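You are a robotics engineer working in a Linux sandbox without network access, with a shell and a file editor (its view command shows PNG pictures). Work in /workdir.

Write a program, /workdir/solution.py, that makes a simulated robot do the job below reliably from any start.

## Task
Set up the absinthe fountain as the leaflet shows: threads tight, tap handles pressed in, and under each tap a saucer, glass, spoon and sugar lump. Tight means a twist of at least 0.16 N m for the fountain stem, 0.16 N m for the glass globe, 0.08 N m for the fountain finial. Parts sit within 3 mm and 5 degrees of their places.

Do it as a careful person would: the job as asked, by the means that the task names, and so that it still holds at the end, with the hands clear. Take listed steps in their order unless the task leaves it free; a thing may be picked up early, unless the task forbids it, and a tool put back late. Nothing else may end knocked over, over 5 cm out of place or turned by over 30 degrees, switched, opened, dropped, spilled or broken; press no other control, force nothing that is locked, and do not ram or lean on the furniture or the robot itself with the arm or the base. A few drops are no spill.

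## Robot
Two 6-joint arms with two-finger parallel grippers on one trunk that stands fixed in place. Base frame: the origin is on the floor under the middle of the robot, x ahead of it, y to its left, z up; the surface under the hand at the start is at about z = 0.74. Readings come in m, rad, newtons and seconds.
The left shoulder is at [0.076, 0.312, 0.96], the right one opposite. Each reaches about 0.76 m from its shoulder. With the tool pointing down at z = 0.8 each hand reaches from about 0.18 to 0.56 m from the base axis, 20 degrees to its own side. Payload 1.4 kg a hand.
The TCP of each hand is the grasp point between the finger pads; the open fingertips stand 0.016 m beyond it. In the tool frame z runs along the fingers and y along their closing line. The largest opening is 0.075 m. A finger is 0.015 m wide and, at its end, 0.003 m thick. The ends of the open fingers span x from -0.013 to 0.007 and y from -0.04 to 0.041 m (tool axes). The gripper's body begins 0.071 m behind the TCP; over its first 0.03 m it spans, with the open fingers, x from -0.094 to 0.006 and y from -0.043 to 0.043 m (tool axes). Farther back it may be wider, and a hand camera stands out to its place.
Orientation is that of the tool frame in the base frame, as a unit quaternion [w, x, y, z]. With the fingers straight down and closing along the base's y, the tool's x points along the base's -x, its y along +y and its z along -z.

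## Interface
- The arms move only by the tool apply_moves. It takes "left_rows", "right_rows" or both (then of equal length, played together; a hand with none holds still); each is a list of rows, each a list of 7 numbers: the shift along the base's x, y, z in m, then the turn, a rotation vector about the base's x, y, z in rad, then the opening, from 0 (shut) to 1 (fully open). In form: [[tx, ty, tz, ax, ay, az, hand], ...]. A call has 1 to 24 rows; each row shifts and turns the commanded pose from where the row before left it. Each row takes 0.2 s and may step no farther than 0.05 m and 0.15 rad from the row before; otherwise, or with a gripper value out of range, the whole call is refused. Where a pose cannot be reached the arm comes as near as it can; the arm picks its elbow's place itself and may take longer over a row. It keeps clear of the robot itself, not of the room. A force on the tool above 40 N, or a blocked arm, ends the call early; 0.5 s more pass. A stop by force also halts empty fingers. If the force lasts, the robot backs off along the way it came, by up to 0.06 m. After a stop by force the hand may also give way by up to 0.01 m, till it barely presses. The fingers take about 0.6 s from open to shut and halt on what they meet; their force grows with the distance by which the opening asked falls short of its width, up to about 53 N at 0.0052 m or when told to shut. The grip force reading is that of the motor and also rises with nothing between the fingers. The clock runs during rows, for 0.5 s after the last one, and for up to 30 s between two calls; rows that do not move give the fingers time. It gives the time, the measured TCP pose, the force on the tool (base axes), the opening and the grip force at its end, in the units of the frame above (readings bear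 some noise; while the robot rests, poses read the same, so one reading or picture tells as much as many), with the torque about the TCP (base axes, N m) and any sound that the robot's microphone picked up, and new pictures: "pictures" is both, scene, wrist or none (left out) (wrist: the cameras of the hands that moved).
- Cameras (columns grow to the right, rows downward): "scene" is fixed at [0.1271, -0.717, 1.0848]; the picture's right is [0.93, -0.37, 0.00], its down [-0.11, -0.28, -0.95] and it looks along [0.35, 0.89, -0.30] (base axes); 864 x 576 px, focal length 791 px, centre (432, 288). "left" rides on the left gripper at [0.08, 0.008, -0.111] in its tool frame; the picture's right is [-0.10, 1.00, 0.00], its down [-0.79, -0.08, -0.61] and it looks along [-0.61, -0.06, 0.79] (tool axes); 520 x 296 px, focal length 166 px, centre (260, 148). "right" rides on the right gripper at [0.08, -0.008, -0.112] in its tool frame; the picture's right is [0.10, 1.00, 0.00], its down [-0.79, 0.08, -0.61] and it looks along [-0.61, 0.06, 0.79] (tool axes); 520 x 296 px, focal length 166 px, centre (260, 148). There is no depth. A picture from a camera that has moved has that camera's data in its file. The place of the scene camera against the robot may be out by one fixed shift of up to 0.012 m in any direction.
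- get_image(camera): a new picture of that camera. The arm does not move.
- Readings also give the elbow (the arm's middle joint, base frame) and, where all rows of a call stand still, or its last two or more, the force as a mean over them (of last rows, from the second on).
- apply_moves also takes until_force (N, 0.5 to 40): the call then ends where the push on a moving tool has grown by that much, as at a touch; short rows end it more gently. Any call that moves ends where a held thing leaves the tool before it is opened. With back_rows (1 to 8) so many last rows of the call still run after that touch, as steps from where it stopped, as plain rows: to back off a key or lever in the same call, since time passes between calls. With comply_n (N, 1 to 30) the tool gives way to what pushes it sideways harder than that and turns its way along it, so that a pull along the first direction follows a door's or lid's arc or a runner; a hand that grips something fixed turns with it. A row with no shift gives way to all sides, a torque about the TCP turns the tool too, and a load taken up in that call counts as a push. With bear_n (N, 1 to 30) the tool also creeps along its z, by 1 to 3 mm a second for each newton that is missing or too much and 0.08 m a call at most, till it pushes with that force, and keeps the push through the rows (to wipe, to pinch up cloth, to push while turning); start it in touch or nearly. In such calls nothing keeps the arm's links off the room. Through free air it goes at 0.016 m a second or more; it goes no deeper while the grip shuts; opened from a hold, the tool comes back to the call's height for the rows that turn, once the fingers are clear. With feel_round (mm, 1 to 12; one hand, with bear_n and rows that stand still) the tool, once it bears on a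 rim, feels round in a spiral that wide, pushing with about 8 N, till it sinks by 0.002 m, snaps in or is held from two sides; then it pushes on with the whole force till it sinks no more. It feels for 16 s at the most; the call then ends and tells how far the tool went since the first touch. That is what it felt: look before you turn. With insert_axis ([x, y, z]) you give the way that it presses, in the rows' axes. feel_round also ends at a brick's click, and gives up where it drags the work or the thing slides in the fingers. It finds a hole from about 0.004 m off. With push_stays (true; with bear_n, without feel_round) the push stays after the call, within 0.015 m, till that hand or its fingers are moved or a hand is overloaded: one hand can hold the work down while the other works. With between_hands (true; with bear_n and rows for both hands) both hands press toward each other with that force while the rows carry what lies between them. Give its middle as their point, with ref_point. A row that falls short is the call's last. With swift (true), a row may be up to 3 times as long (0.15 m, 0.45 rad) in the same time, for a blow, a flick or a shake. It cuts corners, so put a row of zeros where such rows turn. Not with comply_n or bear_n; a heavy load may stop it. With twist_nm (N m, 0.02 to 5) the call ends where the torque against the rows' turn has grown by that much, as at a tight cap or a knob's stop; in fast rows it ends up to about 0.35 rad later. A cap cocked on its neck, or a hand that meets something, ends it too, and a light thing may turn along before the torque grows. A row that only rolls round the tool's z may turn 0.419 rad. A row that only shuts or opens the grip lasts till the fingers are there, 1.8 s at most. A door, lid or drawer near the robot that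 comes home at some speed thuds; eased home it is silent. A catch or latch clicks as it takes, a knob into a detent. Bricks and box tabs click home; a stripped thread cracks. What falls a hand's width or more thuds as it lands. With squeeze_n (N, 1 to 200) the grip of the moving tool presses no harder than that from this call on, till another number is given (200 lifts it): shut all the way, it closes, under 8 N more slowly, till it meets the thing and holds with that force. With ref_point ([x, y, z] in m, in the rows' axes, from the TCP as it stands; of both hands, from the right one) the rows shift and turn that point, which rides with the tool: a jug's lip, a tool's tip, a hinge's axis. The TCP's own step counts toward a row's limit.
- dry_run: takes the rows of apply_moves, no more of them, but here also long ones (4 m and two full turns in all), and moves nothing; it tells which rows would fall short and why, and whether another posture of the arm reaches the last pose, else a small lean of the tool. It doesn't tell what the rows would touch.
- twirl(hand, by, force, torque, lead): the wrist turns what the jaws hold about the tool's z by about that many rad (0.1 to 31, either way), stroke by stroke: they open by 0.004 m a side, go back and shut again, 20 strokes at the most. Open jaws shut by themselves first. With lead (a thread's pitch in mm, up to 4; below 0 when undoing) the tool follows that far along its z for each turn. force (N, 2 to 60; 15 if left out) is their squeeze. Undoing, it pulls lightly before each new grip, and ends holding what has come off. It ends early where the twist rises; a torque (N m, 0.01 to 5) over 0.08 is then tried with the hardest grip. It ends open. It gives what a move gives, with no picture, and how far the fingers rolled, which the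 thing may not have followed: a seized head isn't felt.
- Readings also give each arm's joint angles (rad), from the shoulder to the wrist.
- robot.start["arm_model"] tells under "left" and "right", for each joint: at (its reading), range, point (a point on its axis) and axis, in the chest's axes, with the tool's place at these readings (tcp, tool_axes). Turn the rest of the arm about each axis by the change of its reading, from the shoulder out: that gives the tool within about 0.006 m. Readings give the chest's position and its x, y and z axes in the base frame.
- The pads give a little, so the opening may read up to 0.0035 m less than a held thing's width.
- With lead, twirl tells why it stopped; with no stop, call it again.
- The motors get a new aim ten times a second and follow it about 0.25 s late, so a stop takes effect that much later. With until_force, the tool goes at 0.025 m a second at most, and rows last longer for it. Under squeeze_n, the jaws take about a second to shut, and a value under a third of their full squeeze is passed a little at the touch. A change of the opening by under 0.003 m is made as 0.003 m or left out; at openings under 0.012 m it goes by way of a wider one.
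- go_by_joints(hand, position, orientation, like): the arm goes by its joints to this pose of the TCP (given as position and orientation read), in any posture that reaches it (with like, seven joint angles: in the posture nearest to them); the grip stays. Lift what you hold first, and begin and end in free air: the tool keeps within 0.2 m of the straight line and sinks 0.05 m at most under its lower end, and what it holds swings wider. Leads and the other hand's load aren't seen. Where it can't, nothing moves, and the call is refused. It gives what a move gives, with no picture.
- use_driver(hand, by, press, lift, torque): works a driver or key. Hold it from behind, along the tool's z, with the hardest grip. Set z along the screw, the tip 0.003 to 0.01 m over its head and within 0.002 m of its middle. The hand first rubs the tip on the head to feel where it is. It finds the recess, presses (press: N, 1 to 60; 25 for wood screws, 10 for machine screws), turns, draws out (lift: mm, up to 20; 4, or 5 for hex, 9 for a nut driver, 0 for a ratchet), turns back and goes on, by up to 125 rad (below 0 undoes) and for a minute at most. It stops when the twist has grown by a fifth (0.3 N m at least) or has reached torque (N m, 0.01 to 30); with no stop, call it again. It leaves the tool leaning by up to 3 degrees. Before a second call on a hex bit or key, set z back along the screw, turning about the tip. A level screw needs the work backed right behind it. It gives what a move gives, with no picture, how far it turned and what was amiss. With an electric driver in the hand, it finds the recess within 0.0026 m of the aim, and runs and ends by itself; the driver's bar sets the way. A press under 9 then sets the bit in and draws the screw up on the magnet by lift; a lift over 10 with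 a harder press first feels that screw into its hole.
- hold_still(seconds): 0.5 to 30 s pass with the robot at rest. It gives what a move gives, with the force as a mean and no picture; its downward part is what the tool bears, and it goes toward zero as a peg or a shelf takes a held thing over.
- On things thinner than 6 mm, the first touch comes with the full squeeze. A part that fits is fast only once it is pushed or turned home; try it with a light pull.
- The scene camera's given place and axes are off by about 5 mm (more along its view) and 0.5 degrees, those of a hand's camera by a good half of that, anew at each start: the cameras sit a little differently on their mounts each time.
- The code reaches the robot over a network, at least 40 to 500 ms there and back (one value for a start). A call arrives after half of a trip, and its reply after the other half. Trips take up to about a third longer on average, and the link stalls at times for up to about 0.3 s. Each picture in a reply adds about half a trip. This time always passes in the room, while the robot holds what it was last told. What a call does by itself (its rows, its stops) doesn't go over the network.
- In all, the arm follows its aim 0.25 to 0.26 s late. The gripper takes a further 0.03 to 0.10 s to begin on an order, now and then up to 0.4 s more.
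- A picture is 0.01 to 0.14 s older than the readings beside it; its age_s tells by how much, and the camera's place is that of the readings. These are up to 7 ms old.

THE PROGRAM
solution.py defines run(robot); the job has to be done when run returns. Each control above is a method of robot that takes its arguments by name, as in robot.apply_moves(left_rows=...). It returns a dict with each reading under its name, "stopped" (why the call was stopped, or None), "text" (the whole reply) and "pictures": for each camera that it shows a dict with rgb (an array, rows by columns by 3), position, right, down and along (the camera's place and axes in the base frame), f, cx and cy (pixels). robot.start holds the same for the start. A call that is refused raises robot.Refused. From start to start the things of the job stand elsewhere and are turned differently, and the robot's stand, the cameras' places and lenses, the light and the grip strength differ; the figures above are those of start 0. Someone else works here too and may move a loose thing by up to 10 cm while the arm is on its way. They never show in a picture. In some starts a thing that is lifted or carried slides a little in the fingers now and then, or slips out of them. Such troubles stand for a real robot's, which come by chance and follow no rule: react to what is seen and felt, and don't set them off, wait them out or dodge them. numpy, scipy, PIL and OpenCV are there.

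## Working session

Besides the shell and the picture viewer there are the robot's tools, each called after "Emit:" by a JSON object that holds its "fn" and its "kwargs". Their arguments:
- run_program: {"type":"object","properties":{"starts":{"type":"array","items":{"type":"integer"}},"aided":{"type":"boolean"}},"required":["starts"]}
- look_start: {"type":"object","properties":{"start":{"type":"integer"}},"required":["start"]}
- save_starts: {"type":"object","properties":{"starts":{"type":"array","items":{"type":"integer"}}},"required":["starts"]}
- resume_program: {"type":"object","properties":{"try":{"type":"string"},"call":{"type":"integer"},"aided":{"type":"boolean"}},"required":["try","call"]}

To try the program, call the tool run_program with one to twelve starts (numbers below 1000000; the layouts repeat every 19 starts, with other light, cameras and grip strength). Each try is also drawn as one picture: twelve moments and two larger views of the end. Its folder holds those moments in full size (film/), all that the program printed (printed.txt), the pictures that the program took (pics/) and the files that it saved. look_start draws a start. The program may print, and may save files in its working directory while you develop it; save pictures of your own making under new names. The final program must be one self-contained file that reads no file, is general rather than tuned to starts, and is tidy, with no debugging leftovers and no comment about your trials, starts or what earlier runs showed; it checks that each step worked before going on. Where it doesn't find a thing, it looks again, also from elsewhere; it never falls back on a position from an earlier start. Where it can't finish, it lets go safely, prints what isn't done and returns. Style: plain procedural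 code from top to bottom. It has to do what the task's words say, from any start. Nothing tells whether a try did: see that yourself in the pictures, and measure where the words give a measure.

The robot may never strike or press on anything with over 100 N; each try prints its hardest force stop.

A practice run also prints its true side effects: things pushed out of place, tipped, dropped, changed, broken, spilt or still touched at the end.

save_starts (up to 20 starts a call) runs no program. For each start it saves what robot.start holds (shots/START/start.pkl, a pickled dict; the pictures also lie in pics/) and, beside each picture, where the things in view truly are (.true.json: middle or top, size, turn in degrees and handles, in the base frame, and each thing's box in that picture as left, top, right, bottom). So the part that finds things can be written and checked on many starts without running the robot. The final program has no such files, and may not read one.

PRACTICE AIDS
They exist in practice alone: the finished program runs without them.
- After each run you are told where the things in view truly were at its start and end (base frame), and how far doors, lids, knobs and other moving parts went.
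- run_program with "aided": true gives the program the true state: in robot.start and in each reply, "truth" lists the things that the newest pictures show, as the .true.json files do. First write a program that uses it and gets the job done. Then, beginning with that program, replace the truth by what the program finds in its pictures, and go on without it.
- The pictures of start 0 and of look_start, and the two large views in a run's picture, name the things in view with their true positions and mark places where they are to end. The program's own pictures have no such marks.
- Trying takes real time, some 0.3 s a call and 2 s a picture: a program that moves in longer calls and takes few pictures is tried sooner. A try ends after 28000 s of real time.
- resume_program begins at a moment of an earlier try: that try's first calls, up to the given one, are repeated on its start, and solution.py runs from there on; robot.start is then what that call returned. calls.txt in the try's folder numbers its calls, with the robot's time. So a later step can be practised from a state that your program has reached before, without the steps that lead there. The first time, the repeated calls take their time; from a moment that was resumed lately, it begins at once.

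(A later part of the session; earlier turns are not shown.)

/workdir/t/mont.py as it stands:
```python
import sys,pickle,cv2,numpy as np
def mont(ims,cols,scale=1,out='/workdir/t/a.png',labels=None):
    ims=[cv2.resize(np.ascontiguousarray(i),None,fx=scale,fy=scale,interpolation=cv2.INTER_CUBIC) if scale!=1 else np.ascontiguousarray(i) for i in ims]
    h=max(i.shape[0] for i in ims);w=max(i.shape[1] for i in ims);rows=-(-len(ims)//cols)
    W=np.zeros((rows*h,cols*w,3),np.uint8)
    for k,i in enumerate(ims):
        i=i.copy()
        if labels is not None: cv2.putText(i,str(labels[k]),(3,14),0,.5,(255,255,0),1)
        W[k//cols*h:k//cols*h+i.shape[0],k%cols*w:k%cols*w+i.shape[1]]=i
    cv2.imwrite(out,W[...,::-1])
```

```bash
cd /workdir; cat src/find.py; cat t/h.py t/mk.py t/lg.sh t/ov.py
```

```text
PAINTED = {GOLD: GOLD, WOOD: WOOD, RED: RED, BLUE: BLUE, BLACK: BLACK, WHITE: WHITE, STEEL: WHITE}


def on_table(x, y, yaw, rest):
    return S.table @ pose(axis_turn(2, yaw), np.stack(np.broadcast_arrays(x, y, 0), -1)) @ rest


def up():
    return S.table[:3, 2]


def middle(thing):
    return carry(world_pose(thing), thing.shape.centre)


def grid_over(low, high, step):
    return [np.arange(a, b + step / 2, step) for a, b in zip(low, high)]


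def level_warp(view, image, xs, ys, height):
    """What a picture shows at the cells of a level grid over the table, and how far ahead these lie."""
    M = (inv(view.pose) @ S.table)[:3] @ np.array([[xs[1] - xs[0], 0, xs[0]], [0, ys[1] - ys[0], ys[0]], [0, 0, height], [0, 0, 1]])
    H = np.array([[view.f, 0, view.centre[0]], [0, view.f, view.centre[1]], [0, 0, 1]]) @ M
    depth = np.float32(M[2, 0] * np.arange(len(xs)) + M[2, 2]) + np.float32(M[2, 1] * np.arange(len(ys)))[:, None]
    return cv2.warpPerspective(image, H, (len(xs), len(ys)), flags=cv2.INTER_LINEAR | cv2.WARP_INVERSE_MAP), depth


def cover(mask, view, piece, place):
    pixels, depth = project(view, carry(place @ piece.place, piece.skin[::len(piece.skin) // 500 + 1, :3]))
    if (depth > 0.02).sum() > 3:
        outline = cv2.convexHull(np.int32(pixels[depth > 0.02].round()))
        cv2.polylines(cv2.fillConvexPoly(mask, outline, 1), [outline], True, 1, 3)
    return mask


def open_view(view, paint=None, skip=()):
    """The pixels that show neither an arm nor a known thing of that paint."""
    mask = view.mask.copy()
    pixels, depth = project(view, view.arm[:, :3])
    for (u, v), d, r in zip(pixels[depth > 0.05], depth[depth > 0.05], view.arm[depth > 0.05, 3]):
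        cv2.circle(mask, (int(u), int(v)), int(r / d * view.f), 1, -1)
    for thing in S.things.values():
        for piece in thing.shape.pieces:
            if thing.name not in skip and paint is not None and PAINTED.get(piece.material) == paint:
                cover(mask, view, piece, place_in(view, thing))
    return np.float32(mask == 0)


def paint_layers(views, paint, xs, ys, heights, skip):
    """For each height, how well the pictures agree that the cells of a grid have that paint."""
    sums = np.zeros((len(heights), len(ys), len(xs), 2), np.float32)
    leaflet = S.things.get("leaflet")
    board = inv(leaflet.pose @ leaflet.shape.pieces[0].place) @ S.table if leaflet else np.eye(4)
    behind = [board[0, 0] * xs + board[0, 1] * ys[:, None] + board[0, 2] * height + board[0, 3] > 0 for height in heights]
    for view in views:
        free = open_view(view, paint, skip)
        screen = cover(np.zeros_like(free), view, leaflet.shape.pieces[0], leaflet.pose) if leaflet else 0 * free
        image = np.dstack([np.float32(likeness(view, np.float32(view.rgb), paint)) * free, free, screen])
        for total, height, far in zip(sums, heights, behind):
            seen, depth = level_warp(view, image, xs, ys, height)
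            total += seen[..., :2] * ((depth > 0.04) * (1 - far * seen[..., 2]) / (depth * depth + 0.02))[..., None]
    return sums[..., 0] / (sums[..., 1] + 4)


def yaws_of(form, rest, step):
    upright = rest[2, 2] > 0.999
    if upright and form.folds == 0:
        return np.zeros(1)
    span = 2 * np.pi / (form.folds if upright else 1)
    return np.linspace(0, span, int(np.clip(span * form.size / step, 6, 72)), endpoint=False)


def best_cells(scores, yaws, xs, ys, rest, apart, count):
    """The places at the highest peaks of scores that are given for each yaw and cell."""
    top = scores.max(0)
    rows, columns = np.nonzero(top == ndimage.maximum_filter(top, 2 * int(apart / (xs[1] - xs[0])) + 1))
    found = []
    for k in np.argsort(-top[rows, columns])[:count]:
        i, j = rows[k], columns[k]
        found.append((float(top[i, j]), on_table(xs[j], ys[i], yaws[scores[:, i, j].argmax()], rest)))
    return found


def paint_scan(form, rest, views, low, high, skip=()):
    """Likely places of a shape on the table, going by its colours."""
    cell = np.clip(form.size / 22, 0.003, 0.007)
    xs, ys = grid_over(low - form.size / 2, high + form.size / 2, cell)
    side = np.arange(-int(form.size / cell) - 4, int(form.size / cell) + 5) * cell
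    flat = np.stack(np.meshgrid(side, side), -1).reshape(-1, 2)
    yaws = yaws_of(form, rest, 2.2 * cell)
    scores = np.zeros((len(yaws), len(ys), len(xs)), np.float32)
    heights = carry(rest, form.skin)[:, 2]
    shown = form.normals @ rest[2, :3] > -0.3
    paints = {PAINTED[m] for m in set(form.paints) if m in PAINTED and (form.paints == m).mean() > 0.03}
    for paint in paints:
        pieces = [p for p in form.pieces if PAINTED.get(p.material) == paint]
        own = shown & np.isin(form.paints, [p.material for p in pieces])
        levels = np.unique(np.round(np.percentile(heights[own], (15, 40, 65, 90)) / 0.003)) * 0.003
        away = np.array([pieces_distance(pieces, carry(inv(rest), np.c_[flat, np.full(len(flat), z)])) for z in levels])
        inside, around = away < 0.53 * cell, (away > 1.3 * cell) & (away < 3.7 * cell)
        masks = np.float32(inside / inside.sum() - 0.8 * around / around.sum()).reshape(len(levels), len(side), -1)
        for layer, mask in zip(paint_layers(views, paint, xs, ys, levels, skip), masks):
            for score, yaw in zip(scores, yaws):
                turn = cv2.getRotationMatrix2D((len(side) // 2,) * 2, -np.degrees(yaw), 1)
                score += cv2.filter2D(layer, -1, cv2.warpAffine(mask, turn, mask.shape)) / len(paints)
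    scores[:, :, (xs < low[0]) | (xs > high[0])] = -1
    scores[:, (ys < low[1]) | (ys > high[1])] = -1
    return best_cells(scores, yaws, xs, ys, rest, min(form.size / 2, 0.02), 5)


def edge_field(view):
    """For eight directions, how much more of an edge each pixel is near than its surroundings are; last, if it is in view."""
    if id(view) not in S.fields:
        image = cv2.GaussianBlur(np.float32(view.rgb), (0, 0), 0.6)
        gx, gy = cv2.Sobel(image, -1, 1, 0) / 8, cv2.Sobel(image, -1, 0, 1) / 8
        xx, yy, xy, light = (cv2.transform(x, THIRDS[None]) for x in (gx * gx, gy * gy, gx * gy, image))
        free, fields = open_view(view), []
        strength = free * (xx + yy) / (xx + yy + (0.5 * view.grain + 0.03 * (light + 20)) ** 2)
        for angle in np.float32(np.arange(8) * np.pi / 4):
            along = np.square(np.square(0.5 + ((xx - yy) * np.cos(angle) + 2 * xy * np.sin(angle)) / (2 * (xx + yy) + 1e-6)))
            near = cv2.GaussianBlur(cv2.dilate(strength * along, np.ones((3, 3))), (0, 0), 1.05)
            fields.append(near - 0.8 * cv2.blur(near, (19, 19)))
        S.fields[id(view)] = view, np.int8(100 * free * np.array(fields + [free]))
    return S.fields[id(view)][1]


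def edge_scan(form, rest, views, low, high, skip=()):
    """Likely places of a shape on the table, going by its edges."""
    step = np.clip(form.size / 10, 0.002, 0.004)
    xs, ys = grid_over(low, high, step)
    yaws = yaws_of(form, rest, 2.5 * step)
    scores, weights = np.zeros((2, len(yaws), len(ys), len(xs)), np.float32)
    tiles = [(rows, columns) for rows in np.array_split(np.arange(len(ys)), int(np.ptp(ys) / 0.075) + 1)
             for columns in np.array_split(np.arange(len(xs)), int(np.ptp(xs) / 0.075) + 1)]
    centres = [carry(on_table(xs[c].mean(), ys[r].mean(), 0, rest), form.centre) for r, c in tiles]
    chosen = [best_views(views, centre, 7) for centre in centres]
    for view in views:
        own = [tile for tile, some in zip(tiles, chosen) if any(v is view for v in some)]
        for (rows, columns), k in product(own, range(len(yaws))):
            x, y = xs[columns], ys[rows]
            edges = edges_in(view, form, on_table(x.mean(), y.mean(), yaws[k], rest), most=40)
            if len(edges.points) > 8:
                shifts = np.stack(np.meshgrid(x - x.mean(), y - y.mean()), -1) @ S.table[:3, :2].T
                pixels = project(view, edges.points + shifts[:, :, None])[0]
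                u, v = np.moveaxis(np.clip(np.rint(pixels), 0, 2 * view.centre).astype(int), -1, 0)
                turn = np.rint(np.arctan2(edges.across[:, 1], edges.across[:, 0]) * 8 / np.pi).astype(int) % 8
                scores[k][np.ix_(rows, columns)] += edge_field(view)[turn, v, u].sum(-1)
                weights[k][np.ix_(rows, columns)] += edge_field(view)[8, v, u].sum(-1)
    return best_cells(scores / (weights + 4000), yaws, xs, ys, rest, min(form.size / 2, 0.02), 5)


def best_views(views, point, count):
    """Near pictures that show a point from different sides."""
    shown = [v for v in views if in_picture(v, *project(v, point), 12) and not behind_hand(v, point)[0]]
    ways = np.array([v.pose[:3, 3] - point for v in shown]).reshape(-1, 3)
    cost, chosen = np.log(norm(ways, axis=1)), []
    if "leaflet" in S.things and shown:
        cost += 2 * blocked(opaque(SHAPES["leaflet"], S.things["leaflet"].pose, -0.005), point + ways, point)
    for _ in range(min(count, len(shown))):
        k = cost.argmin()
        chosen.append(shown[k])
        cost += 0.4 * np.exp((unit(ways) @ unit(ways[k]) - 1) / 0.05)
        cost[k] = np.inf
    return chosen


def paint_agreement(form, place, views, skip=(), hand=None):
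    """The share of a shape's visible skin that has the right colour in the pictures."""
    shares, weights = [0.5], [1e-3]
    for view in views:
        seen = place if hand is None else view.tools[hand] @ place
        points, eye = carry(seen, form.skin), view.pose[:3, 3]
        facing = (unit(eye - points) * (form.normals @ seen[:3, :3].T)).sum(1)
        kept = np.nonzero((facing > 0.4) & in_picture(view, *project(view, points)) & np.isin(form.paints, (GOLD, WOOD, RED, WHITE)))[0]
        kept = kept[::len(kept) // 120 + 1]
        screens = opaque(form, seen) + screens_before(view, carry(seen, form.centre), form.size, skip)
        kept = kept[~blocked(screens, points[kept], eye) & ~behind_arm(view, points[kept])]
        for material in set(form.paints[kept]):
            own = kept[form.paints[kept] == material]
            shares.append(likeness(view, lookup(view.rgb, project(view, points[own])[0][None])[0].astype(np.float32), material).mean())
            weights.append(len(own))
    return np.average(shares, weights=weights)


def intrusion(form, place, skip):
    """How deep a shape at a place would lie in the known things."""
    points = carry(place, form.skin[::3])
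    if any(t.shape is form and t.name not in skip and norm(middle(t) - carry(place, form.centre)) < 0.7 * form.size for t in S.things.values()):
        return form.size
    return max(-room_for(points, 0.0, skip), 0)


def confirm(form, start, views, skip=(), shift=0.008):
    """Fits a shape that rests on the table to the pictures, and scores how well it explains them."""
    views = best_views(views, carry(start, form.centre), 8)
    ranges = [r for r in (0.008, 0.006, 0.004, 0.003, 0.002) if r <= shift] + [0.001, 0.0005]
    result = fit(form, start, views, doubt(start, shift, 0.0015, 0.01 if (start[:3, 2] @ up()) > 0.99 else 0.03, 0.3, up()), skip, ranges=ranges)
    result.paint = paint_agreement(form, result.place, views, skip)
    result.score = result.support * (1 if GLASS in form.paints else 0.5 + result.paint) * ramp(intrusion(form, result.place, skip), 0.012, 0.005)
    return result


def find_table(views):
    """Finds the table's outline in a picture from above that is put together from the views."""
    xs, ys = grid_over((0.05, -0.7), (0.98, 1.15), 0.004)
    layers = []
    for view in views:
        seen, depth = level_warp(view, np.dstack([np.log(view.rgb * view.balance + 10), open_view(view)]), xs, ys, 0)
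        layers.append(np.where((seen[..., 3:] > 0.99) & (np.abs(depth[..., None] - 0.3) < 0.25), seen[..., :3], 9).astype(np.float16))
    layers = np.sort(layers, 0)
    top = np.float32(np.take_along_axis(layers, (layers < 9).sum(0, keepdims=True) // 2, 0)[0])
    change = top - np.median(top[(np.abs(ys + 0.1) < 0.2)][:, np.abs(xs - 0.5) < 0.2], (0, 1))
    like = np.float32(np.exp(-change.var(2) / 0.04 ** 2 - change.mean(2) ** 2 / 0.5 ** 2))
    beyond = (np.abs(np.stack(np.meshgrid(*grid_over(-TABLE_HALF - 0.12, TABLE_HALF + 0.12, 0.004)), -1)) - TABLE_HALF).max(-1)
    mask = np.float32(-np.sign(beyond) * (np.abs(beyond) < 0.018))
    yaws = rad(np.arange(-10, 10.1, 0.5))
    turns = [cv2.getRotationMatrix2D((mask.shape[1] / 2, mask.shape[0] / 2), -np.degrees(yaw), 1) for yaw in yaws]
    scores = np.array([cv2.filter2D(like, -1, cv2.warpAffine(mask, turn, mask.shape[::-1]), borderType=cv2.BORDER_CONSTANT) for turn in turns])
    start = best_cells(scores, yaws, xs, ys, np.eye(4), 0.05, 1)[0][1]
    S.table = fit(TABLE, start, views, doubt(start, 0.01, 0.01, 0.02, 0.02), ranges=(0.01, 0.008, 0.006, 0.004, 0.003, 0.002, 0.001, 0.001)).place


def search(kind, views, low, high, skip=(), thorough=False):
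    """The best fit of a kind of thing within a part of the table, or None."""
    form = SHAPES[kind]
    scan = edge_scan if thorough or kind in ("glass", "guard", "sugar", "globe") else paint_scan
    sought = BALL if kind == "globe" else form
    proposals = sorted((p for rest in sought.rests for p in scan(sought, rest, views, low, high, skip)), key=lambda p: -p[0])
    starts = [start for value, start in proposals if value > 0.5 * proposals[0][0] and intrusion(sought, start, skip) < 0.02][:4]
    results = sorted((confirm(sought, start, views, skip) for start in starts), key=lambda r: -r.score)
    if results and any(rest[2, 2] < 0.9 for rest in form.rests):
        spots = [carry(inv(S.table) @ r.place, sought.centre)[:2] for r in results[:1 + (sought is BALL)]]
        results = [] if sought is BALL else results
        for spot, rest in product(spots, form.rests):
            near = edge_scan(form, rest, views, spot - form.size / 4, spot + form.size / 4, skip)
            results += [confirm(form, start, views, skip, 0.004) for value, start in near[:2] if value > 0.7 * near[0][0]]
    return max(results, key=lambda r: r.score, default=None)


def level_table():
    """Sets the table's plane by the heights at which the things on it are seen."""
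    rows = []
    for thing in [t for t in S.things.values() if t.kind in ("plinth", "saucer", "lid", "dish", "holder", "rack", "washer stand", "bar stand", "guard")]:
        result = fit(thing.shape, thing.pose, best_views(S.views, middle(thing), 12), doubt(thing.pose, 0.004, 0.005, 0.01, 0.03, up()),
                     [thing.name], ranges=(0.003, 0.002, 0.001, 0.0005))
        thing.pose = result.place
        x, y, z = carry(inv(S.table), result.place[:3, 3])
        rows.append(np.array([1, x, y, z]) / np.sqrt(result.spread[5, 5] + 0.0005 ** 2))
    rows = np.r_[rows, np.diag([100, 200, 200, 0])]
    lift, along_x, along_y = np.linalg.lstsq(rows[:, :3], rows[:, 3])[0]
    S.table = S.table @ pose(rot([along_y, -along_x, 0]), (0, 0, lift))
import pickle,time,traceback
np.set_printoptions(precision=1,suppress=True,linewidth=220)
START=int(os.getcwd().split('start')[-1].split('_')[0]) if 'start' in os.getcwd() else 0
LOGF=open('log.txt','a');CALLS=[];COUNT=[0]
def log(*a): print('%6.0f'%S.now['clock'],*a,file=LOGF,flush=True)
class Counted:
    def __init__(s,r): s.r=r;s.start=r.start;s.Refused=r.Refused
    def __getattr__(s,n):
        def f(**k):
            out=getattr(s.r,n)(**k);COUNT[0]+=1
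            CALLS.append((COUNT[0],n,k,{a:b for a,b in out.items() if a not in('pictures','arm_model')},{h:S.aim[h].copy() for h in HANDS}))
            extra=[l for l in out['text'].split('\n') if l and not l.startswith(('left_','right_','clock','chest','left joints allow','right joints allow','stops so far'))]
            if extra and n!='get_image': log('   #%d'%COUNT[0],n,' | '.join(extra)[:260])
            return out
        return f
def restore(robot,point=None):
    begin(Counted(robot))
    if point:
        d=pickle.load(open(point,'rb'));things=d.pop('things');held=d.pop('held');COUNT[0]=d.pop('count');S.__dict__.update(d);S.things={}
        for n,t in things.items(): add_thing(n,SURROUNDINGS if n=='room' else SHAPES[n.rstrip(' 12')],t['pose']).__dict__.update(t)
        S.held={h:S.things.get(n) for h,n in held.items()};return
    d=pickle.load(open(f'/workdir/runs/{"006" if START<12 else "008"}_start{START}/survey.pkl','rb'))
    S.offset,S.flex,S.mount=d['offset'],d['flex'],d['mount'];S.things={}
    S.table,P=pickle.load(open(f'/workdir/t/found{START}.pkl','rb'))
    for n,p in P.items(): add_thing(n,SHAPES[n.rstrip(' 12')],p)
    add_thing('room',SURROUNDINGS,S.table)
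    pl=S.things['plinth']
    if pl.pose[1,0]>0: pl.pose=pl.pose@at(turn=(0,0,180))
def checkpoint(name):
    d={k:v for k,v in S.__dict__.items() if k not in('robot','now','views','fields','grips','things','held','pairs')}
    d['things']={n:{k:v for k,v in t.__dict__.items() if k!='shape'} for n,t in S.things.items()};d['held']={h:t and t.name for h,t in S.held.items()};d['count']=COUNT[0]
    pickle.dump(d,open(f'cp_{name}.pkl','wb'));log('checkpoint',name,'call',COUNT[0],'cpu %.0f'%time.process_time())
SHOTS=[]
def shot(v,items,X,r,label='',skip=()):
    z=unit(X-v.pose[:3,3]);x=unit(np.cross(z,EZ));T=pose(np.stack([x,np.cross(z,x),z],1),X);xs=np.linspace(-r,r,320);ys=xs[30:290];eye=v.pose[:3,3]
    u=np.float32(project(v,carry(T,np.stack([*np.meshgrid(xs,ys),np.zeros((len(ys),len(xs)))],-1)))[0]);im=cv2.remap(v.rgb,u[...,0],u[...,1],cv2.INTER_CUBIC)
    for form,place in items:
        e=edges_in(v,form,place,screens_before(v,carry(place,form.centre),form.size,skip),most=300);d=e.points-eye;L=carry(inv(T),eye+d*(((X-eye)@z)/(d@z))[:,None])
        for a,b,_ in L: cv2.circle(im,(int((a-xs[0])/(xs[1]-xs[0])*16),int((b-ys[0])/(xs[1]-xs[0])*16)),11,(0,255,0),-1,cv2.LINE_AA,4)
    os.makedirs('ov',exist_ok=True);cv2.putText(im,'%d %s'%(len(SHOTS),label),(3,14),0,.45,(255,255,0),1);cv2.imwrite('ov/%03d.jpg'%len(SHOTS),im[...,::-1]);SHOTS.append(label)
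def dpose(A,B):
    return 'd%s r%s'%((B[:3,3]-A[:3,3])*1000,np.degrees(rotvec(B[:3,:3]@A[:3,:3].T)))
def felt(hand):
    return 'F%s M%s gap %.1f grip %.0f'%(S.now.get(hand+'_mean force',S.now[hand+'_force']),S.now[hand+'_moment'],gap(hand)*1000,S.now[hand+'_grip_force'])
def run(robot):
    try: main(robot)
    except Exception: log(traceback.format_exc());print(traceback.format_exc()[-600:])
    pickle.dump(CALLS,open('calls.pkl','wb'))
    if S.views: pickle.dump(S.views[-40:],open('views.pkl','wb'))
import sys
parts=["import os\nos.environ['OPENBLAS_NUM_THREADS']='1'\n"]+[open(f'/workdir/src/{m}.py').read().strip('\n') for m in open('/workdir/src/ORDER').read().split()]
parts+=[open('/workdir/t/'+f).read() for f in sys.argv[1:]]
open('/workdir/solution.py','w').write('\n\n\n'.join(parts)+'\n')
#!/bin/bash
# usage: lg.sh run [tail lines]
d=$(ls -d /workdir/runs/$1* | tail -1); tail -n ${2:-200} $d/log.txt | cut -c1-${3:-200}
import sys,glob,cv2
sys.path.insert(0,'/workdir/t');from mont import mont
fs=sorted(glob.glob('/workdir/runs/%s/ov/*.jpg'%sys.argv[1]))
if len(sys.argv)>2: fs=[fs[i] for i in eval(sys.argv[2]) if i<len(fs)]
mont([cv2.imread(f)[...,::-1] for f in fs],int(sys.argv[3]) if len(sys.argv)>3 else 4)
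```

```bash
cd /workdir; cat t/e10.py t/g1.py t/f2.py t/dev.py; cat t/x14.py; ls runs | tail -30
```

```text
def jf(hand,T):
    q,reach=solve(hand,T)
    if np.min(reach)<-.02: raise Trouble('out of reach')
    return q
def refit(thing,views,shift=.003):
    r=fit(thing.shape,thing.pose,views,doubt(thing.pose,shift,.001,.01,.1,up()),[thing.name],ranges=(shift,.002,.001,.0005,.0003))
    log('refit',thing.name,dpose(thing.pose,r.place),'sup %.2f'%r.support,r.counts);thing.pose=r.place
    shot(views[-1],[(thing.shape,r.place)],middle(thing),thing.shape.size*1.2+.005,thing.name,[thing.name]);return r
def inhand(thing,views,turn=.08,shift=.002):
    R=thing.in_hand[:3,:3];c=carry(inv(thing.in_hand),np.zeros(3))
    A=np.zeros((6,6));A[:3,:3]=R.T;A[3:,3:]=R.T;A[3:,:3]=np.cross(c,R).T
    r=fit(thing.shape,thing.in_hand,views,A@np.diag(np.square([.03,turn,.03,shift,.001,shift]))@A.T,[thing.name],hand=thing.hand)
    log('inhand',thing.name,dpose(thing.in_hand,r.place),'sup %.2f'%r.support,r.counts);thing.in_hand=r.place
    for v in views: shot(v,[(thing.shape,place_in(v,thing))],middle(thing),thing.shape.size*1.2+.005,'held '+thing.name,[thing.name])
    return r
def shut(hand,opening,squeeze=None):
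    send(hand,[aimed(hand)]*3,opening,**({'squeeze_n':squeeze} if squeeze else {}))
def pick(thing,m,squeeze):
    hand=m.hand;like=inv(thing.pose)@m.start.place@m.frame;S.gap[hand]=m.opening
    travel(hand,jf(hand,shifted(thing.pose@like,m.start.empty[-1])));send(hand,[aimed(hand)]);v=snap(hand);refit(thing,[v])
    T=thing.pose@like;follow(hand,jf(hand,shifted(T,np.r_[m.start.empty[::-1],[[0,0,0]]])),.3)
    settle(hand,jf(hand,T))
    refit(thing,[v,snap(hand)],.002);T=thing.pose@like;settle(hand,jf(hand,T))
    shut(hand,0,squeeze);log('  expected width %.1f'%(m.width*1000),felt(hand))
    thing.in_hand=inv(tool(hand))@thing.pose;thing.in_hand[1,3]-=carry(thing.in_hand,m.contact)[1];thing.hand=hand;S.held[hand]=thing
    follow(hand,jf(hand,shifted(T,m.start.loaded)),.3);send(hand,[aimed(hand)]*2);log('  lifted',dpose(shifted(T,m.start.loaded[-1]),tool(hand)),felt(hand))
    inhand(thing,[snap(hand)])
def nearest_like(thing,goal):
    P=like_places(thing.shape,goal,360);return P[(P[:,:3,:3]*world_pose(thing)[:3,:3]).sum((1,2)).argmax()]
def weigh(thing):
    hand=thing.hand;T=tool(hand);out=[];F=[]
    for dz in (.03,0):
        follow(hand,jf(hand,shifted(T,dz*EZ)),.3);send(hand,[aimed(hand)]*3);q=read_joints(hand);out.append((aimed(hand)-q)*STIFFNESS);F.append(S.now[hand+'_mean force'][2])
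    per=-load_torque(hand,q)/thing.mass;log('  mass by joint (g)',(1000*np.mean(out,0)/(per+1e-9))[1:4],F)
def helper(hand,X,dist,wish,n=6000):
    base=np.arctan2(X[1]-.3*SIDE[hand],X[0]-.06)
    R=aim(base+rng.uniform(-1.3,1.6,n),rng.uniform(-.4,1.9,n),rng.normal(size=n)*.5)
    ray=unit(np.c_[rng.uniform(-.9,.9,n),rng.uniform(-.5,.0,n),np.ones(n)]);d=dist*rng.uniform(1,3,n)
    T=pose(R,X-np.einsum('nij,nj->ni',R,carry(S.mount[hand],ray*d[:,None])))
    q,room=solve(hand,T);way=unit(carry(T,S.mount[hand][:3,3])-X)
    cost=np.log(d*ray[:,2])+1.5*np.arccos(way@unit(wish))+.5*np.hypot(ray[:,0],ray[:,1])
    I=np.nonzero(room>0)[0];I=I[np.argsort(cost[I])][:900]
    for some in np.array_split(I,12):
        ok=clearance(hand,q[some],0.075)>.025
        if ok.any(): return q[some[ok][0]]
STUD=shape(SHAPES['plinth'].pieces[1])
def stroke_of(hand,frame,place,opening,skip,lift=0.0,most=130):
    a=rad(np.arange(-180,180,5));P=place@pose(axis_turn(2,-a));ok=np.ones(len(a),bool)
    for z in {0,lift}:
        q,r=solve(hand,pose(p=z*up())@P@frame);ok&=r>.04;ok[ok]=clearance(hand,q[ok],opening,skip,load=False,partner=False)>.006
    runs=[np.argmin(np.r_[np.roll(ok,-k),False][:most//5+2]*(np.arange(most//5+2)<=most//5)) for k in range(len(a))]
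    cost=[-n+posture_cost(np.roll(q,-k,0)[:max(n,1)],np.roll(r,-k)[:max(n,1)]).mean() for k,n in enumerate(runs)]
    k=np.argmin(cost);log('stroke',''.join('#' if o else '.' for o in np.roll(ok,-k)));return P[k],rad(5*(runs[k]-1))
def only_pick(thing,hands=HANDS,want=None):
    g=grips_of(thing.shape,thing.kind);best=None
    for h in hands:
        c,p=hold_costs(h,thing,like_places(thing.shape,thing.pose),most=2500)
        if want: c=c+want(p@g.frames,g)
        for k in np.argsort(c)[:15]:
            if c[k]<np.inf:
                w=passage(h,thing,p[k],g.frames[k],g.opening[k],g.width[k])
                if w and (not best or c[k]+w.cost<best.cost): best=Bag(hand=h,frame=g.frames[k],opening=g.opening[k],width=g.width[k],contact=g.contact[k],start=w,cost=c[k]+w.cost)
    if best:
        T=best.start.place@best.frame;log('=====',thing.name,best.hand,'cost %.1f'%best.cost,best.contact*1000,'pitch %.0f closing tilt %.0f'%(np.degrees(np.arcsin(-T[2,2])),np.degrees(np.arcsin(T[2,1]))),'depth %.0f'%(1000*carry(inv(best.frame),best.contact)[2]))
    return best
def pivot_fit(thing,m,views):
    c=carry(thing.in_hand,m.contact);base=thing.in_hand;out=[]
    for a in range(-100,101,10):
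        s=turn_about(c,rad(a)*EY)@base;out.append((fit(thing.shape,s,views,np.diag(np.square([.06]*3+[.004]*3)),[thing.name],hand=thing.hand,ranges=(.004,.002,.001)),a))
    r,a=max(out,key=lambda o:o[0].support*min(1,o[0].counts.sum()/40)-abs(o[1])*.0003);thing.in_hand=r.place;log('pivot',a,'sup %.2f'%r.support,dpose(base,r.place))
def put_back(thing,m):
    hand=m.hand;T=thing.pose@inv(thing.in_hand);follow(hand,jf(hand,shifted(T,m.start.loaded[::-1])),.3);follow(hand,jf(hand,T),.2)
    S.held[hand]=None;thing.hand=None;follow(hand,jf(hand,T),.2);shut(hand,m.opening);follow(hand,jf(hand,shifted(T,m.start.empty)),.3);refit(thing,[snap(hand)])
exec(open('/workdir/t/dev.py').read())
T10=[(0,0),(.2,.001),(-.2,.001)]
STEPS=[('stem',(0,0,25,0),dict(entry=.025,skip=('plinth',),turn=1.0),['left']),('bar',(0,0,230,0),dict(entry=.042,skip=('stem',)),HANDS),('washer',(0,0,250,0),dict(entry=.02,skip=('stem','bar'),slack=[(0,0),(0,.003)]),HANDS),
('globe',(0,0,256,0),dict(entry=.018,skip=('stem','washer','bar'),turn=1.0),['left']),
('handle 1',(86,0,242,0),dict(entry=.02,skip=('bar',)),HANDS),('handle 2',(-86,0,242,0),dict(entry=.02,skip=('bar',)),HANDS),('guard',(0,0,272,0),dict(entry=.125,skip=('globe',),slack=[(0,.003),(0,.008),(0,.013)]),HANDS),
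('finial',None,dict(entry=.015,skip=('lid',)),HANDS),('lid',(0,0,383.8,0),dict(entry=.018,skip=('globe','guard')),HANDS),
('saucer 1',(117.5,0,17,0),dict(entry=.02,skip=('plinth',),slack=[(0,0),(0,.002)]),HANDS),('saucer 2',(-117.5,0,17,0),dict(entry=.02,skip=('plinth',),slack=[(0,0),(0,.002)]),HANDS),('glass 1',(117.5,0,21.3,0),dict(entry=.025,skip=('saucer 1','plinth')),HANDS),('glass 2',(-117.5,0,21.3,0),dict(entry=.025,skip=('saucer 2','plinth')),HANDS),
('spoon 1',(117.5,0,145.8,90),dict(entry=.015,skip=('glass 1',)),HANDS),('spoon 2',(-117.5,0,145.8,90),dict(entry=.015,skip=('glass 2',)),HANDS),('sugar 1',(117.5,0,148.3,0),dict(entry=.012,skip=('spoon 1','glass 1'),slack=T10),HANDS),('sugar 2',(-117.5,0,148.3,0),dict(entry=.012,skip=('spoon 2','glass 2'),slack=T10),HANDS)]
def desc(m,w):
    T=w.place@m.grip.frame;return '%.0f'%np.degrees(np.arcsin(-T[2,2]))
if __name__=='__main__':
  for s in eval(sys.argv[1]):
    found(s);pl=S.things['plinth']
    if pl.pose[1,0]>0: pl.pose=pl.pose@at(turn=(0,0,180))
    for n,g,o,hands in STEPS:
        t=S.things[n];G=pl.pose@at(*g[:3],(0,0,g[3])) if g else S.things['lid'].pose@at(z=32);t0=time.time()
        if n=='lid': del S.things['finial'];t.kind='crowned lid';t.shape=SHAPES[t.kind]
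        if len(sys.argv)<3 or n.rstrip(' 12') in sys.argv[2:]:
            goal=site(t.shape,G,**o);out=[];worst=0
            for k in range(4):
                m=plan_move(t,goal,hands)
                if not m: out.append('NONE');worst=99;break
                out.append('%s c%.1f z%.0f p%s/%s'%(m.hand[0],m.cost,m.grip.contact[2]*1000,desc(m,m.start),desc(m,m.end)));t.pose=m.end.place;worst=max(worst,m.cost)
                if m.site is goal: break
                out[-1]+=' @%.2f,%.2f%s'%(*middle(t)[:2],'u' if t.pose[2,2]>.9 else 'l')
            if worst>float(os.environ.get('W',0)) or len(out)>2: print('%2d %-9s %4.1fs %s'%(s,n,time.time()-t0,' => '.join(out)));sys.stdout.flush()
        t.pose=G
exec(open('/workdir/t/dev.py').read())
DEBUG=len(sys.argv)>2
NAMES={'marble plinth':'plinth','tap bar':'bar','rubber washer':'washer','ice guard':'guard','fountain lid':'lid','bistro saucer':'saucer','absinthe glass':'glass','absinthe spoon':'spoon','sugar lump':'sugar','fountain stem':'stem','glass globe':'globe','fountain finial':'finial'}
ORD=['plinth','leaflet','saucer 1','saucer 2','holder','bar','bar stand','rack','washer','washer stand','lid','stem','dish','finial','handle 1','handle 2','spoon 1','spoon 2','globe','glass 1','glass 2','guard','sugar 1','sugar 2']
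for s in eval(sys.argv[1]):
    load(s);V=upgrade(S.views);S.table=pose(rot([0.0,0.015,0]),(0,0,0.743));find_table(V);out=[];t0=time.time()
    for n in ORD:
        k=n.rstrip(' 12');t=time.time();low,high=-TABLE_HALF-.02,TABLE_HALF+.02
        if k=='sugar': c=carry(inv(S.table),S.things['dish'].pose[:3,3])[:2];low,high=c-.03,c+.03
        r=search(k,V,low,high)
        if not r or r.score<.15: out.append((n,None));continue
        th=add_thing(n,SHAPES[k],r.place)
        out.append((n,r,time.time()-t))
        if k in('plinth','dish'): level_table()
    tr=[(NAMES[t['name']],np.array(t['centre'])) for t in truth(s) if t['name'] in NAMES]
    P=[];Q=[]
    for n,t in S.things.items():
        c=[p for k,p in tr if k==t.kind]
        if c:
            p=min(c,key=lambda p:norm(p-middle(t)));t.true=p
            if norm(p-middle(t))<.04: P.append(middle(t));Q.append(p)
    P,Q=np.array(P),np.array(Q);Rr=Rotation.align_vectors(Q-Q.mean(0),P-P.mean(0))[0]
    print('start',s,'%.0fs'%(time.time()-t0),' '.join('%2d'%(o[1].score*100) if o[1] else '--' for o in out))
    print('   heights',[(n[:3],round(1000*carry(inv(S.table),t.pose[:3,3])[2],1)) for n,t in S.things.items() if t.kind in ('plinth','saucer','lid','dish','holder','rack','guard','glass','leaflet')].__repr__().replace('np.float64','').replace("'",'').replace('(','').replace(')','').replace(',',''),'plinth tilt',np.degrees((inv(S.table)@S.things['plinth'].pose)[:2,2]).round(2))
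    for o in out:
        if o[1] is None: continue
        n,r,dt=o;t=S.things[n];e=norm((Rr.apply(middle(t)-P.mean(0))+Q.mean(0)-t.true)[:2])*1000 if hasattr(t,'true') else -1
        if DEBUG or e>4: print('   %-12s sup%.2f p%.2f sc%.2f err %.0f  %.1fs'%(n,r.support,r.paint,r.score,e,dt),(carry(inv(S.table),middle(t))*1000).round())
    sys.stdout.flush()
    pickle.dump((S.table,{n:t.pose for n,t in S.things.items()}),open(f'/workdir/t/found{s}.pkl','wb'))
import os
os.environ['OPENBLAS_NUM_THREADS']='1'
import sys,pickle,time,glob,json
sys.path.insert(0,'/workdir/t')
for _m in open('/workdir/src/ORDER').read().split():
    exec(compile(open(f'/workdir/src/{_m}.py').read(),f'/workdir/src/{_m}.py','exec'))
from mont import mont
np.set_printoptions(precision=3,suppress=True,linewidth=200)
def reset():
    for h in HANDS: S.offset[h]=np.zeros(6);S.flex[h]=USUAL_FLEX.copy();S.mount[h]=nominal_mount(h);S.held[h]=None
def truth(start):
    out={}
    for c in ['scene','left','right']:
        for t in json.load(open(f'/workdir/shots/{start%19}/pics/000_{c}.true.json'))['things']:
            out[(t['name'],tuple(t['centre']))]=t
    return list(out.values())
def load(start,run='006'):
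    d=pickle.load(open(f'/workdir/runs/{run if start<12 else "008"}_start{start}/survey.pkl','rb'))
    S.offset,S.flex,S.mount,S.views,S.now,S.aim,S.gap=d['offset'],d['flex'],d['mount'],d['views'],d['now'],d['aim'],d['gap']
    S.held={h:None for h in HANDS};S.sag={h:np.zeros(6) for h in HANDS};S.things={};S.fields={};S.calibration=d['cal'];S.pairs=d['pairs']
    return d
def cloud():
    P=S.pairs;V=S.views
    first=np.cumsum([0]+[len(v.spots) for v in V[:30]]);spots=np.concatenate([v.spots for v in V[:30]]);T=np.array([v.pose for v in V])
    a=np.einsum('nij,nj->ni',T[P[:,0],:3,:3],spots[first[P[:,0]]+P[:,1]]);b=np.einsum('nij,nj->ni',T[P[:,2],:3,:3],spots[first[P[:,2]]+P[:,3]])
    ca,cb=T[P[:,0],:3,3],T[P[:,2],:3,3];n=np.cross(a,b);nn=(n*n).sum(1)
    ta=(np.cross(cb-ca,b)*n).sum(1)/nn;tb=(np.cross(cb-ca,a)*n).sum(1)/nn
    ok=(nn>0.3**2)&(ta>0.05)&(tb>0.05)&(ta<.6)&(tb<.6)
    return ((ca+a*ta[:,None]+cb+b*tb[:,None])/2)[ok]
def rectify(v,T,xs,ys):
    G=np.stack([*np.meshgrid(xs,ys),np.zeros((len(ys),len(xs)))],-1)
    u,d=project(v,G@T[:3,:3].T+T[:3,3]);u=np.float32(u);u[d<.02]=-99
    return cv2.remap(v.rgb,u[...,0],u[...,1],cv2.INTER_CUBIC),cv2.remap(1-hand_mask(v),u[...,0],u[...,1],cv2.INTER_NEAREST)>0,d
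def ortho(views,T,xs,ys):
    A=[]
    for v in views:
        im,ok,d=rectify(v,T,xs,ys);A.append(np.where((ok&(d<.5))[...,None],np.float32(im),np.nan))
    import warnings;warnings.simplefilter('ignore')
    return np.uint8(np.nan_to_num(np.nanmedian(A,0)))
def grid(im,xs,ys,step,every=1):
    im=np.ascontiguousarray(im);ov=im.copy()
    for ax,vals in enumerate((xs,ys)):
        for k in range(int(np.ceil(min(vals)/step)),int(np.floor(max(vals)/step))+1):
            p=int(round((k*step-vals[0])/(vals[1]-vals[0])))
            cv2.line(ov,*([(p,0),(p,9999)] if ax==0 else [(0,p),(9999,p)]),(0,255,255) if k%every==0 else (0,140,140),1)
            if k%every==0: cv2.putText(im,'%g'%round(k*step*1000),(p+2,10) if ax==0 else (0,p-2),0,.38,(255,255,0),1);cv2.putText(ov,'%g'%round(k*step*1000),(p+2,10) if ax==0 else (0,p-2),0,.38,(255,255,0),1)
    return cv2.addWeighted(im,.7,ov,.3,0)
def close():
    load(0);return pickle.load(open('/workdir/runs/007_start0/close.pkl','rb'))
def facing(v,X,up=EZ):
    z=unit(X-v.pose[:3,3]);x=unit(np.cross(z,up));return pose(np.stack([x,np.cross(z,x),z],1),X)
def upgrade(V):
    for v in V:
        if hasattr(v,'tools'): v.mask=hand_mask(v);continue
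        P=v.pose.copy();T=v.tool.copy();q=v.q.copy()
        v.time=1.0;v.gaps={v.hand:v.gap,other(v.hand):.075};v.facing=rest_joints(other(v.hand))-S.offset[other(v.hand)];v.facing_torque=np.zeros(6)
        place_view(v);v.pose,v.tool,v.q=P,T,q;v.tools[v.hand]=T;prepare(v)
    return V
def overlay(v,items,X,r,size=380,aspect=.76,up=EZ,skip=()):
    T=facing(v,X,up);xs=np.linspace(-r,r,size);k=int(size*(1-aspect)/2);ys=xs[k:size-k];im=rectify(v,T,xs,ys)[0];eye=v.pose[:3,3]
    for form,place in items:
        e=edges_in(v,form,place,screens_before(v,carry(place,form.centre),form.size,skip),most=600);d=e.points-eye;P=eye+d*(((X-eye)@T[:3,2])/(d@T[:3,2]))[:,None];L=carry(inv(T),P)
        for (x,y,_),o in zip(L,e.outline): cv2.circle(im,(int((x-xs[0])/(xs[1]-xs[0])*16),int((y-ys[0])/(xs[1]-xs[0])*16)),12,(0,255,0) if o else (255,0,255),-1,cv2.LINE_AA,4)
    return im
def found(s):
    load(s);upgrade(S.views);S.table,P=pickle.load(open(f'/workdir/t/found{s}.pkl','rb'))
    for n,p in P.items(): add_thing(n,SHAPES[n.rstrip(' 12')],p)
    add_thing('room',SURROUNDINGS,S.table)
def topview(scale=450,extra=()):
    im=np.full((int(.75*scale),int(1.45*scale),3),30,np.uint8);px=lambda P:np.int32(np.c_[(.98-P[:,1])*scale,(.88-P[:,0])*scale])
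    cv2.fillConvexPoly(im,cv2.convexHull(px(carry(S.table,TABLE.corners))),(70,75,85))
    for h in HANDS:
        for r in (.5,.6,.7): cv2.circle(im,tuple(px(np.array([[.06,.3*SIDE[h]]]))[0]),int(r*scale),(0,110,0) if h=='left' else (110,0,0),1)
    col={GOLD:(230,180,0),STEEL:(170,190,200),GLASS:(90,200,230),WHITE:(235,235,235),WOOD:(150,100,60),RED:(255,0,0),BLUE:(0,0,255),BLACK:(0,0,0),GREY:(120,120,120)}
    A=[(carry(t.pose,t.shape.skin),t.shape.paints) for t in S.things.values() if t.kind in SHAPES]+[(P,np.full(len(P),RED)) for P in extra]
    P=np.concatenate([a for a,_ in A]);M=np.concatenate([m for _,m in A]);o=np.argsort(P[:,2])
    for (u,v),m in zip(px(P[o]),M[o]): cv2.circle(im,(int(u),int(v)),0,col[m],-1)
    return im
def state(run,cp):
    d=pickle.load(open(f'/workdir/runs/{run}/cp_{cp}.pkl','rb'));things=d.pop('things');held=d.pop('held');S.__dict__.update(d);S.things={}
    for n,t in things.items(): add_thing(n,SURROUNDINGS if n=='room' else SHAPES[n.rstrip(' 12')],t['pose']).__dict__.update(t)
    S.held={h:S.things.get(n) for h,n in held.items()}
    C=pickle.load(open(f'/workdir/runs/{run}/calls.pkl','rb'));S.now=[c[3] for c in C if c[0]<=S.count and c[1]!='get_image'][-1]
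    S.views=pickle.load(open(f'/workdir/runs/{run}/views.pkl','rb'));return S.views
def dpose(A,B):
    return 'd%s r%s'%(((B[:3,3]-A[:3,3])*1000).round(1),np.degrees(rotvec(B[:3,:3]@A[:3,:3].T)).round(2))
def main(robot):
    restore(robot,'/workdir/runs/017_start%d/cp_globe.pkl'%START);g=S.things['globe'];g.mass=.43;h='right';log(np.degrees(S.offset[h]))
    def rep(w,s):
        log(w,np.degrees(aimed(h)-read_joints(h)),(S.aim[h][:3,3]-S.now['right_position'])*1000,'BLOCKED' if s else '',np.array(S.now['right_position'])*1000)
        if s: q=read_joints(h);S.aim[h]=fk(h,q-load_torque(h,q)/STIFFNESS)
    go=lambda r,y,z,p,**o:follow(h,jf(h,pose(aim(0,rad(p)),(.06+r,y,z))),.8,**o)
    rep('in',go(.55,-.15,1.05,20))
    for o in (dict(comply_n=30),dict(swift=True),dict(twist_nm=5),dict(until_force=40),dict(ref_point=[0,0,.01]),{}):
        rep('home',go(.55,-.25,1.08,25))
        rep(str(o),go(.65,-.25,1.05,0,**o))
        for k in range(2): rep('   still',send(h,[aimed(h)]*4,**o))
006_start5
006_start6
006_start7
006_start8
006_start9
007_start0
008_start12
008_start13
008_start14
008_start15
008_start16
008_start17
008_start18
009_start5
010_start3
010_start5
011_start5
012_start3
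013_start3
014_start3
015_start3
016_start0
017_start0
017_start1
017_start5
018_start0
019_start1
020_start1
021_start0
022_start1
```

```bash
cd /workdir; cat t/x11.py t/x12.py t/x13.py; cat t/g2.py t/v12.py; ls start0 start0/pics shots/0 shots/0/pics
```

```text
def main(robot):
    restore(robot);park('right');h='left';TIP=np.array([.03,0,.04])
    def err(goal): return (carry(tool(h),TIP)-carry(fk(h,goal),TIP))*1000
    def A(goal,st):
        settle(h,goal,tries=1)
    def B(goal,st):
        d=np.array([7,-9,-9,-14,14,10])*1e-3
        if 'c' not in st: st['c']=motor_aim(h,goal)-.3*d
        else: st['c']=st['c']+goal-joints(h)
        send(h,[st['c']+d*1.3]*2+[st['c']+.4*d,st['c'],st['c']])
    def C(goal,st):
        q=joints(h);J=jacobian(h,q,carry(tool(h),TIP))[3:,:3];dq=np.linalg.solve(J,-err(goal)/1000);last=st.get('d',st['came'][:3])
        go=np.abs(dq)>.0005;new=np.where(go,np.sign(dq),last);st['d']=new
        send(h,[aimed(h)+np.r_[go*dq+(new-last)*np.array([1.5,3.5,3])*1e-3,0,0,0]]*3)
    def D(goal,st):
        send(h,[aimed(h)+goal-joints(h)]*3)
    def E(goal,st):
        d=np.array([7,-9,-9,-14,14,10])*1e-3
        if 'c' not in st: st['c']=motor_aim(h,goal)
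        else: st['c']=st['c']+goal-joints(h)
        send(h,[st['c']+k*d for k in (1.6,-1.3,1,-.8,.6,-.45,.3,-.15,0)])
    def F(goal,st):
        q=joints(h);J=jacobian(h,q,carry(tool(h),TIP))[3:,:3];dq=np.linalg.solve(J,-err(goal)/1000)
        send(h,[aimed(h)+np.r_[dq,0,0,0]]*3)
    out={}
    for k in range(7):
        T=pose(aim(rng.uniform(-.7,.7),rad(rng.uniform(10,70)),rng.normal()*.2),(rng.uniform(.36,.47),rng.uniform(.15,.4),rng.uniform(.92,1.1)))
        goal,r=solve(h,T)
        if r<.05: continue
        for f in (A,B,C,D,E,F):
            S.sag[h]=np.zeros(6);far=solve(h,shifted(T,.025*EZ+rng.normal(size=3)*.006))[0];follow(h,far);follow(h,goal,.3);st={'came':np.sign(goal-far)};es=[norm(err(goal))]
            for i in range(4): f(goal,st);es.append(norm(err(goal)))
            call('hold_still',seconds=1.5);es.append(norm(err(goal)))
            out.setdefault(f.__name__,[]).append(es)
    for n,v in out.items(): log(n,'mean',np.mean(v,0),'max',np.max(v,0))
def main(robot):
    restore(robot,'/workdir/runs/014_start3/cp_s8.pkl');stem,pl=S.things['stem'],S.things['plinth'];h='left'
    G=pl.pose@at(z=20);frame=inv(stem.in_hand);z=.0045
    place,span=stroke_of(h,frame,G,.04,['stem']);total=1160
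    arc=lambda a,z:jf(h,shifted(place,z*up())@pose(axis_turn(2,-np.atleast_1d(a)))@frame)
    for n in range(4):
        if n: follow(h,arc(np.linspace(span,0,12),z),.8);settle(h,arc(0,z)[0],tolerance=.0015);checkpoint('s%d'%n)
        shut(h,0,60);k=1 if n==0 else 10
        for a in np.linspace(0,span,k+1)[1:]:
            r=follow(h,arc(np.linspace(a-span/k,a,12//k+1),z),.6);total+=np.degrees(span)/k
            log('turn %.0f lag %.1f'%(total,np.degrees(rotvec(tool(h)[:3,:3]@fk(h,arc(a,0)[0])[:3,:3].T))[2]),S.now['left_force'],S.now['left_moment'][2])
        shut(h,.04)
def main(robot):
    restore(robot);park('right')
    L={0:[('stem',60),('globe',40)],1:[('globe',30),('stem',60)],5:[('saucer 2',30),('glass 2',20),('spoon 1',30),('sugar 1',6)]}[START]
    for name,squeeze in L:
        t=S.things[name];m=only_pick(t)
        if not m: log('no pick',name);continue
        try:
            park(other(m.hand));pick(t,m,squeeze)
            try: weigh(t)
            except Trouble as e: log(e)
            if name in('stem','globe'):
                v=snap(m.hand);pivot_fit(t,m,[v]);inhand(t,[v]);checkpoint(name)
            put_back(t,m)
        except Trouble as e: log(e);break
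exec(open('/workdir/t/g1.py').read().split("if __name__")[0])
s=int(sys.argv[1]);found(s);pl=S.things['plinth']
if pl.pose[1,0]>0: pl.pose=pl.pose@at(turn=(0,0,180))
for n,g,o,hands in STEPS:
    t=S.things[n];G=pl.pose@at(*g[:3],(0,0,g[3])) if g else S.things['lid'].pose@at(z=32)
    if n=='lid': del S.things['finial'];t.kind='crowned lid';t.shape=SHAPES[t.kind]
    if n==sys.argv[2]:
        gr=grips_of(t);print(len(gr.cost),'grips')
        for w,where in (('source',site(t.shape,t.pose)),('goal',site(t.shape,G,**o))):
          for h in HANDS:
            c,p=hold_costs(h,t,where);I=np.argsort(c)[:min(np.isfinite(c).sum(),int(sys.argv[3]) if len(sys.argv)>3 else 6)];print(w,h,np.isfinite(c).sum())
            for k in I:
                T=p[k]@gr.frames[k];ps=passage(h,t,p[k],grip_number(gr,k),where);t0=t.pose;t.pose=p[k];e=way_out(h,T,gr.opening[k]);t.pose=t0;q,r=solve(h,T)
                print('   c%.1f'%c[k],(gr.contact[k]*1000).round(),'pitch %.0f az %.0f'%(np.degrees(np.arcsin(-T[2,2])),np.degrees(np.arctan2(T[1,2],T[0,2]))),'depth %.0f'%(1000*carry(inv(gr.frames[k]),gr.contact[k])[2]),'reach %.2f'%r,'room %.1f'%(1000*clearance(h,q,gr.opening[k],(n,),partner=False)[0]),'empty',e and round(e.cost,1),'all',ps and round(ps.cost,1))
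        break
    t.pose=G
exec(open('/workdir/t/dev.py').read())
ims=[]
L=eval(sys.argv[1])
for s in L:
    found(s);im=topview(360);cv2.putText(im,str(s),(5,20),0,.7,(255,255,0),2);ims.append(im)
mont(ims,3)
shots/0:
pics
start.pkl

shots/0/pics:
000_left.json
000_left.png
000_left.true.json
000_right.json
000_right.png
000_right.true.json
000_scene.json
000_scene.png
000_scene.true.json

start0:
pics

start0/pics:
000_left.json
000_left.png
000_right.json
000_right.png
000_scene.json
000_scene.png
```

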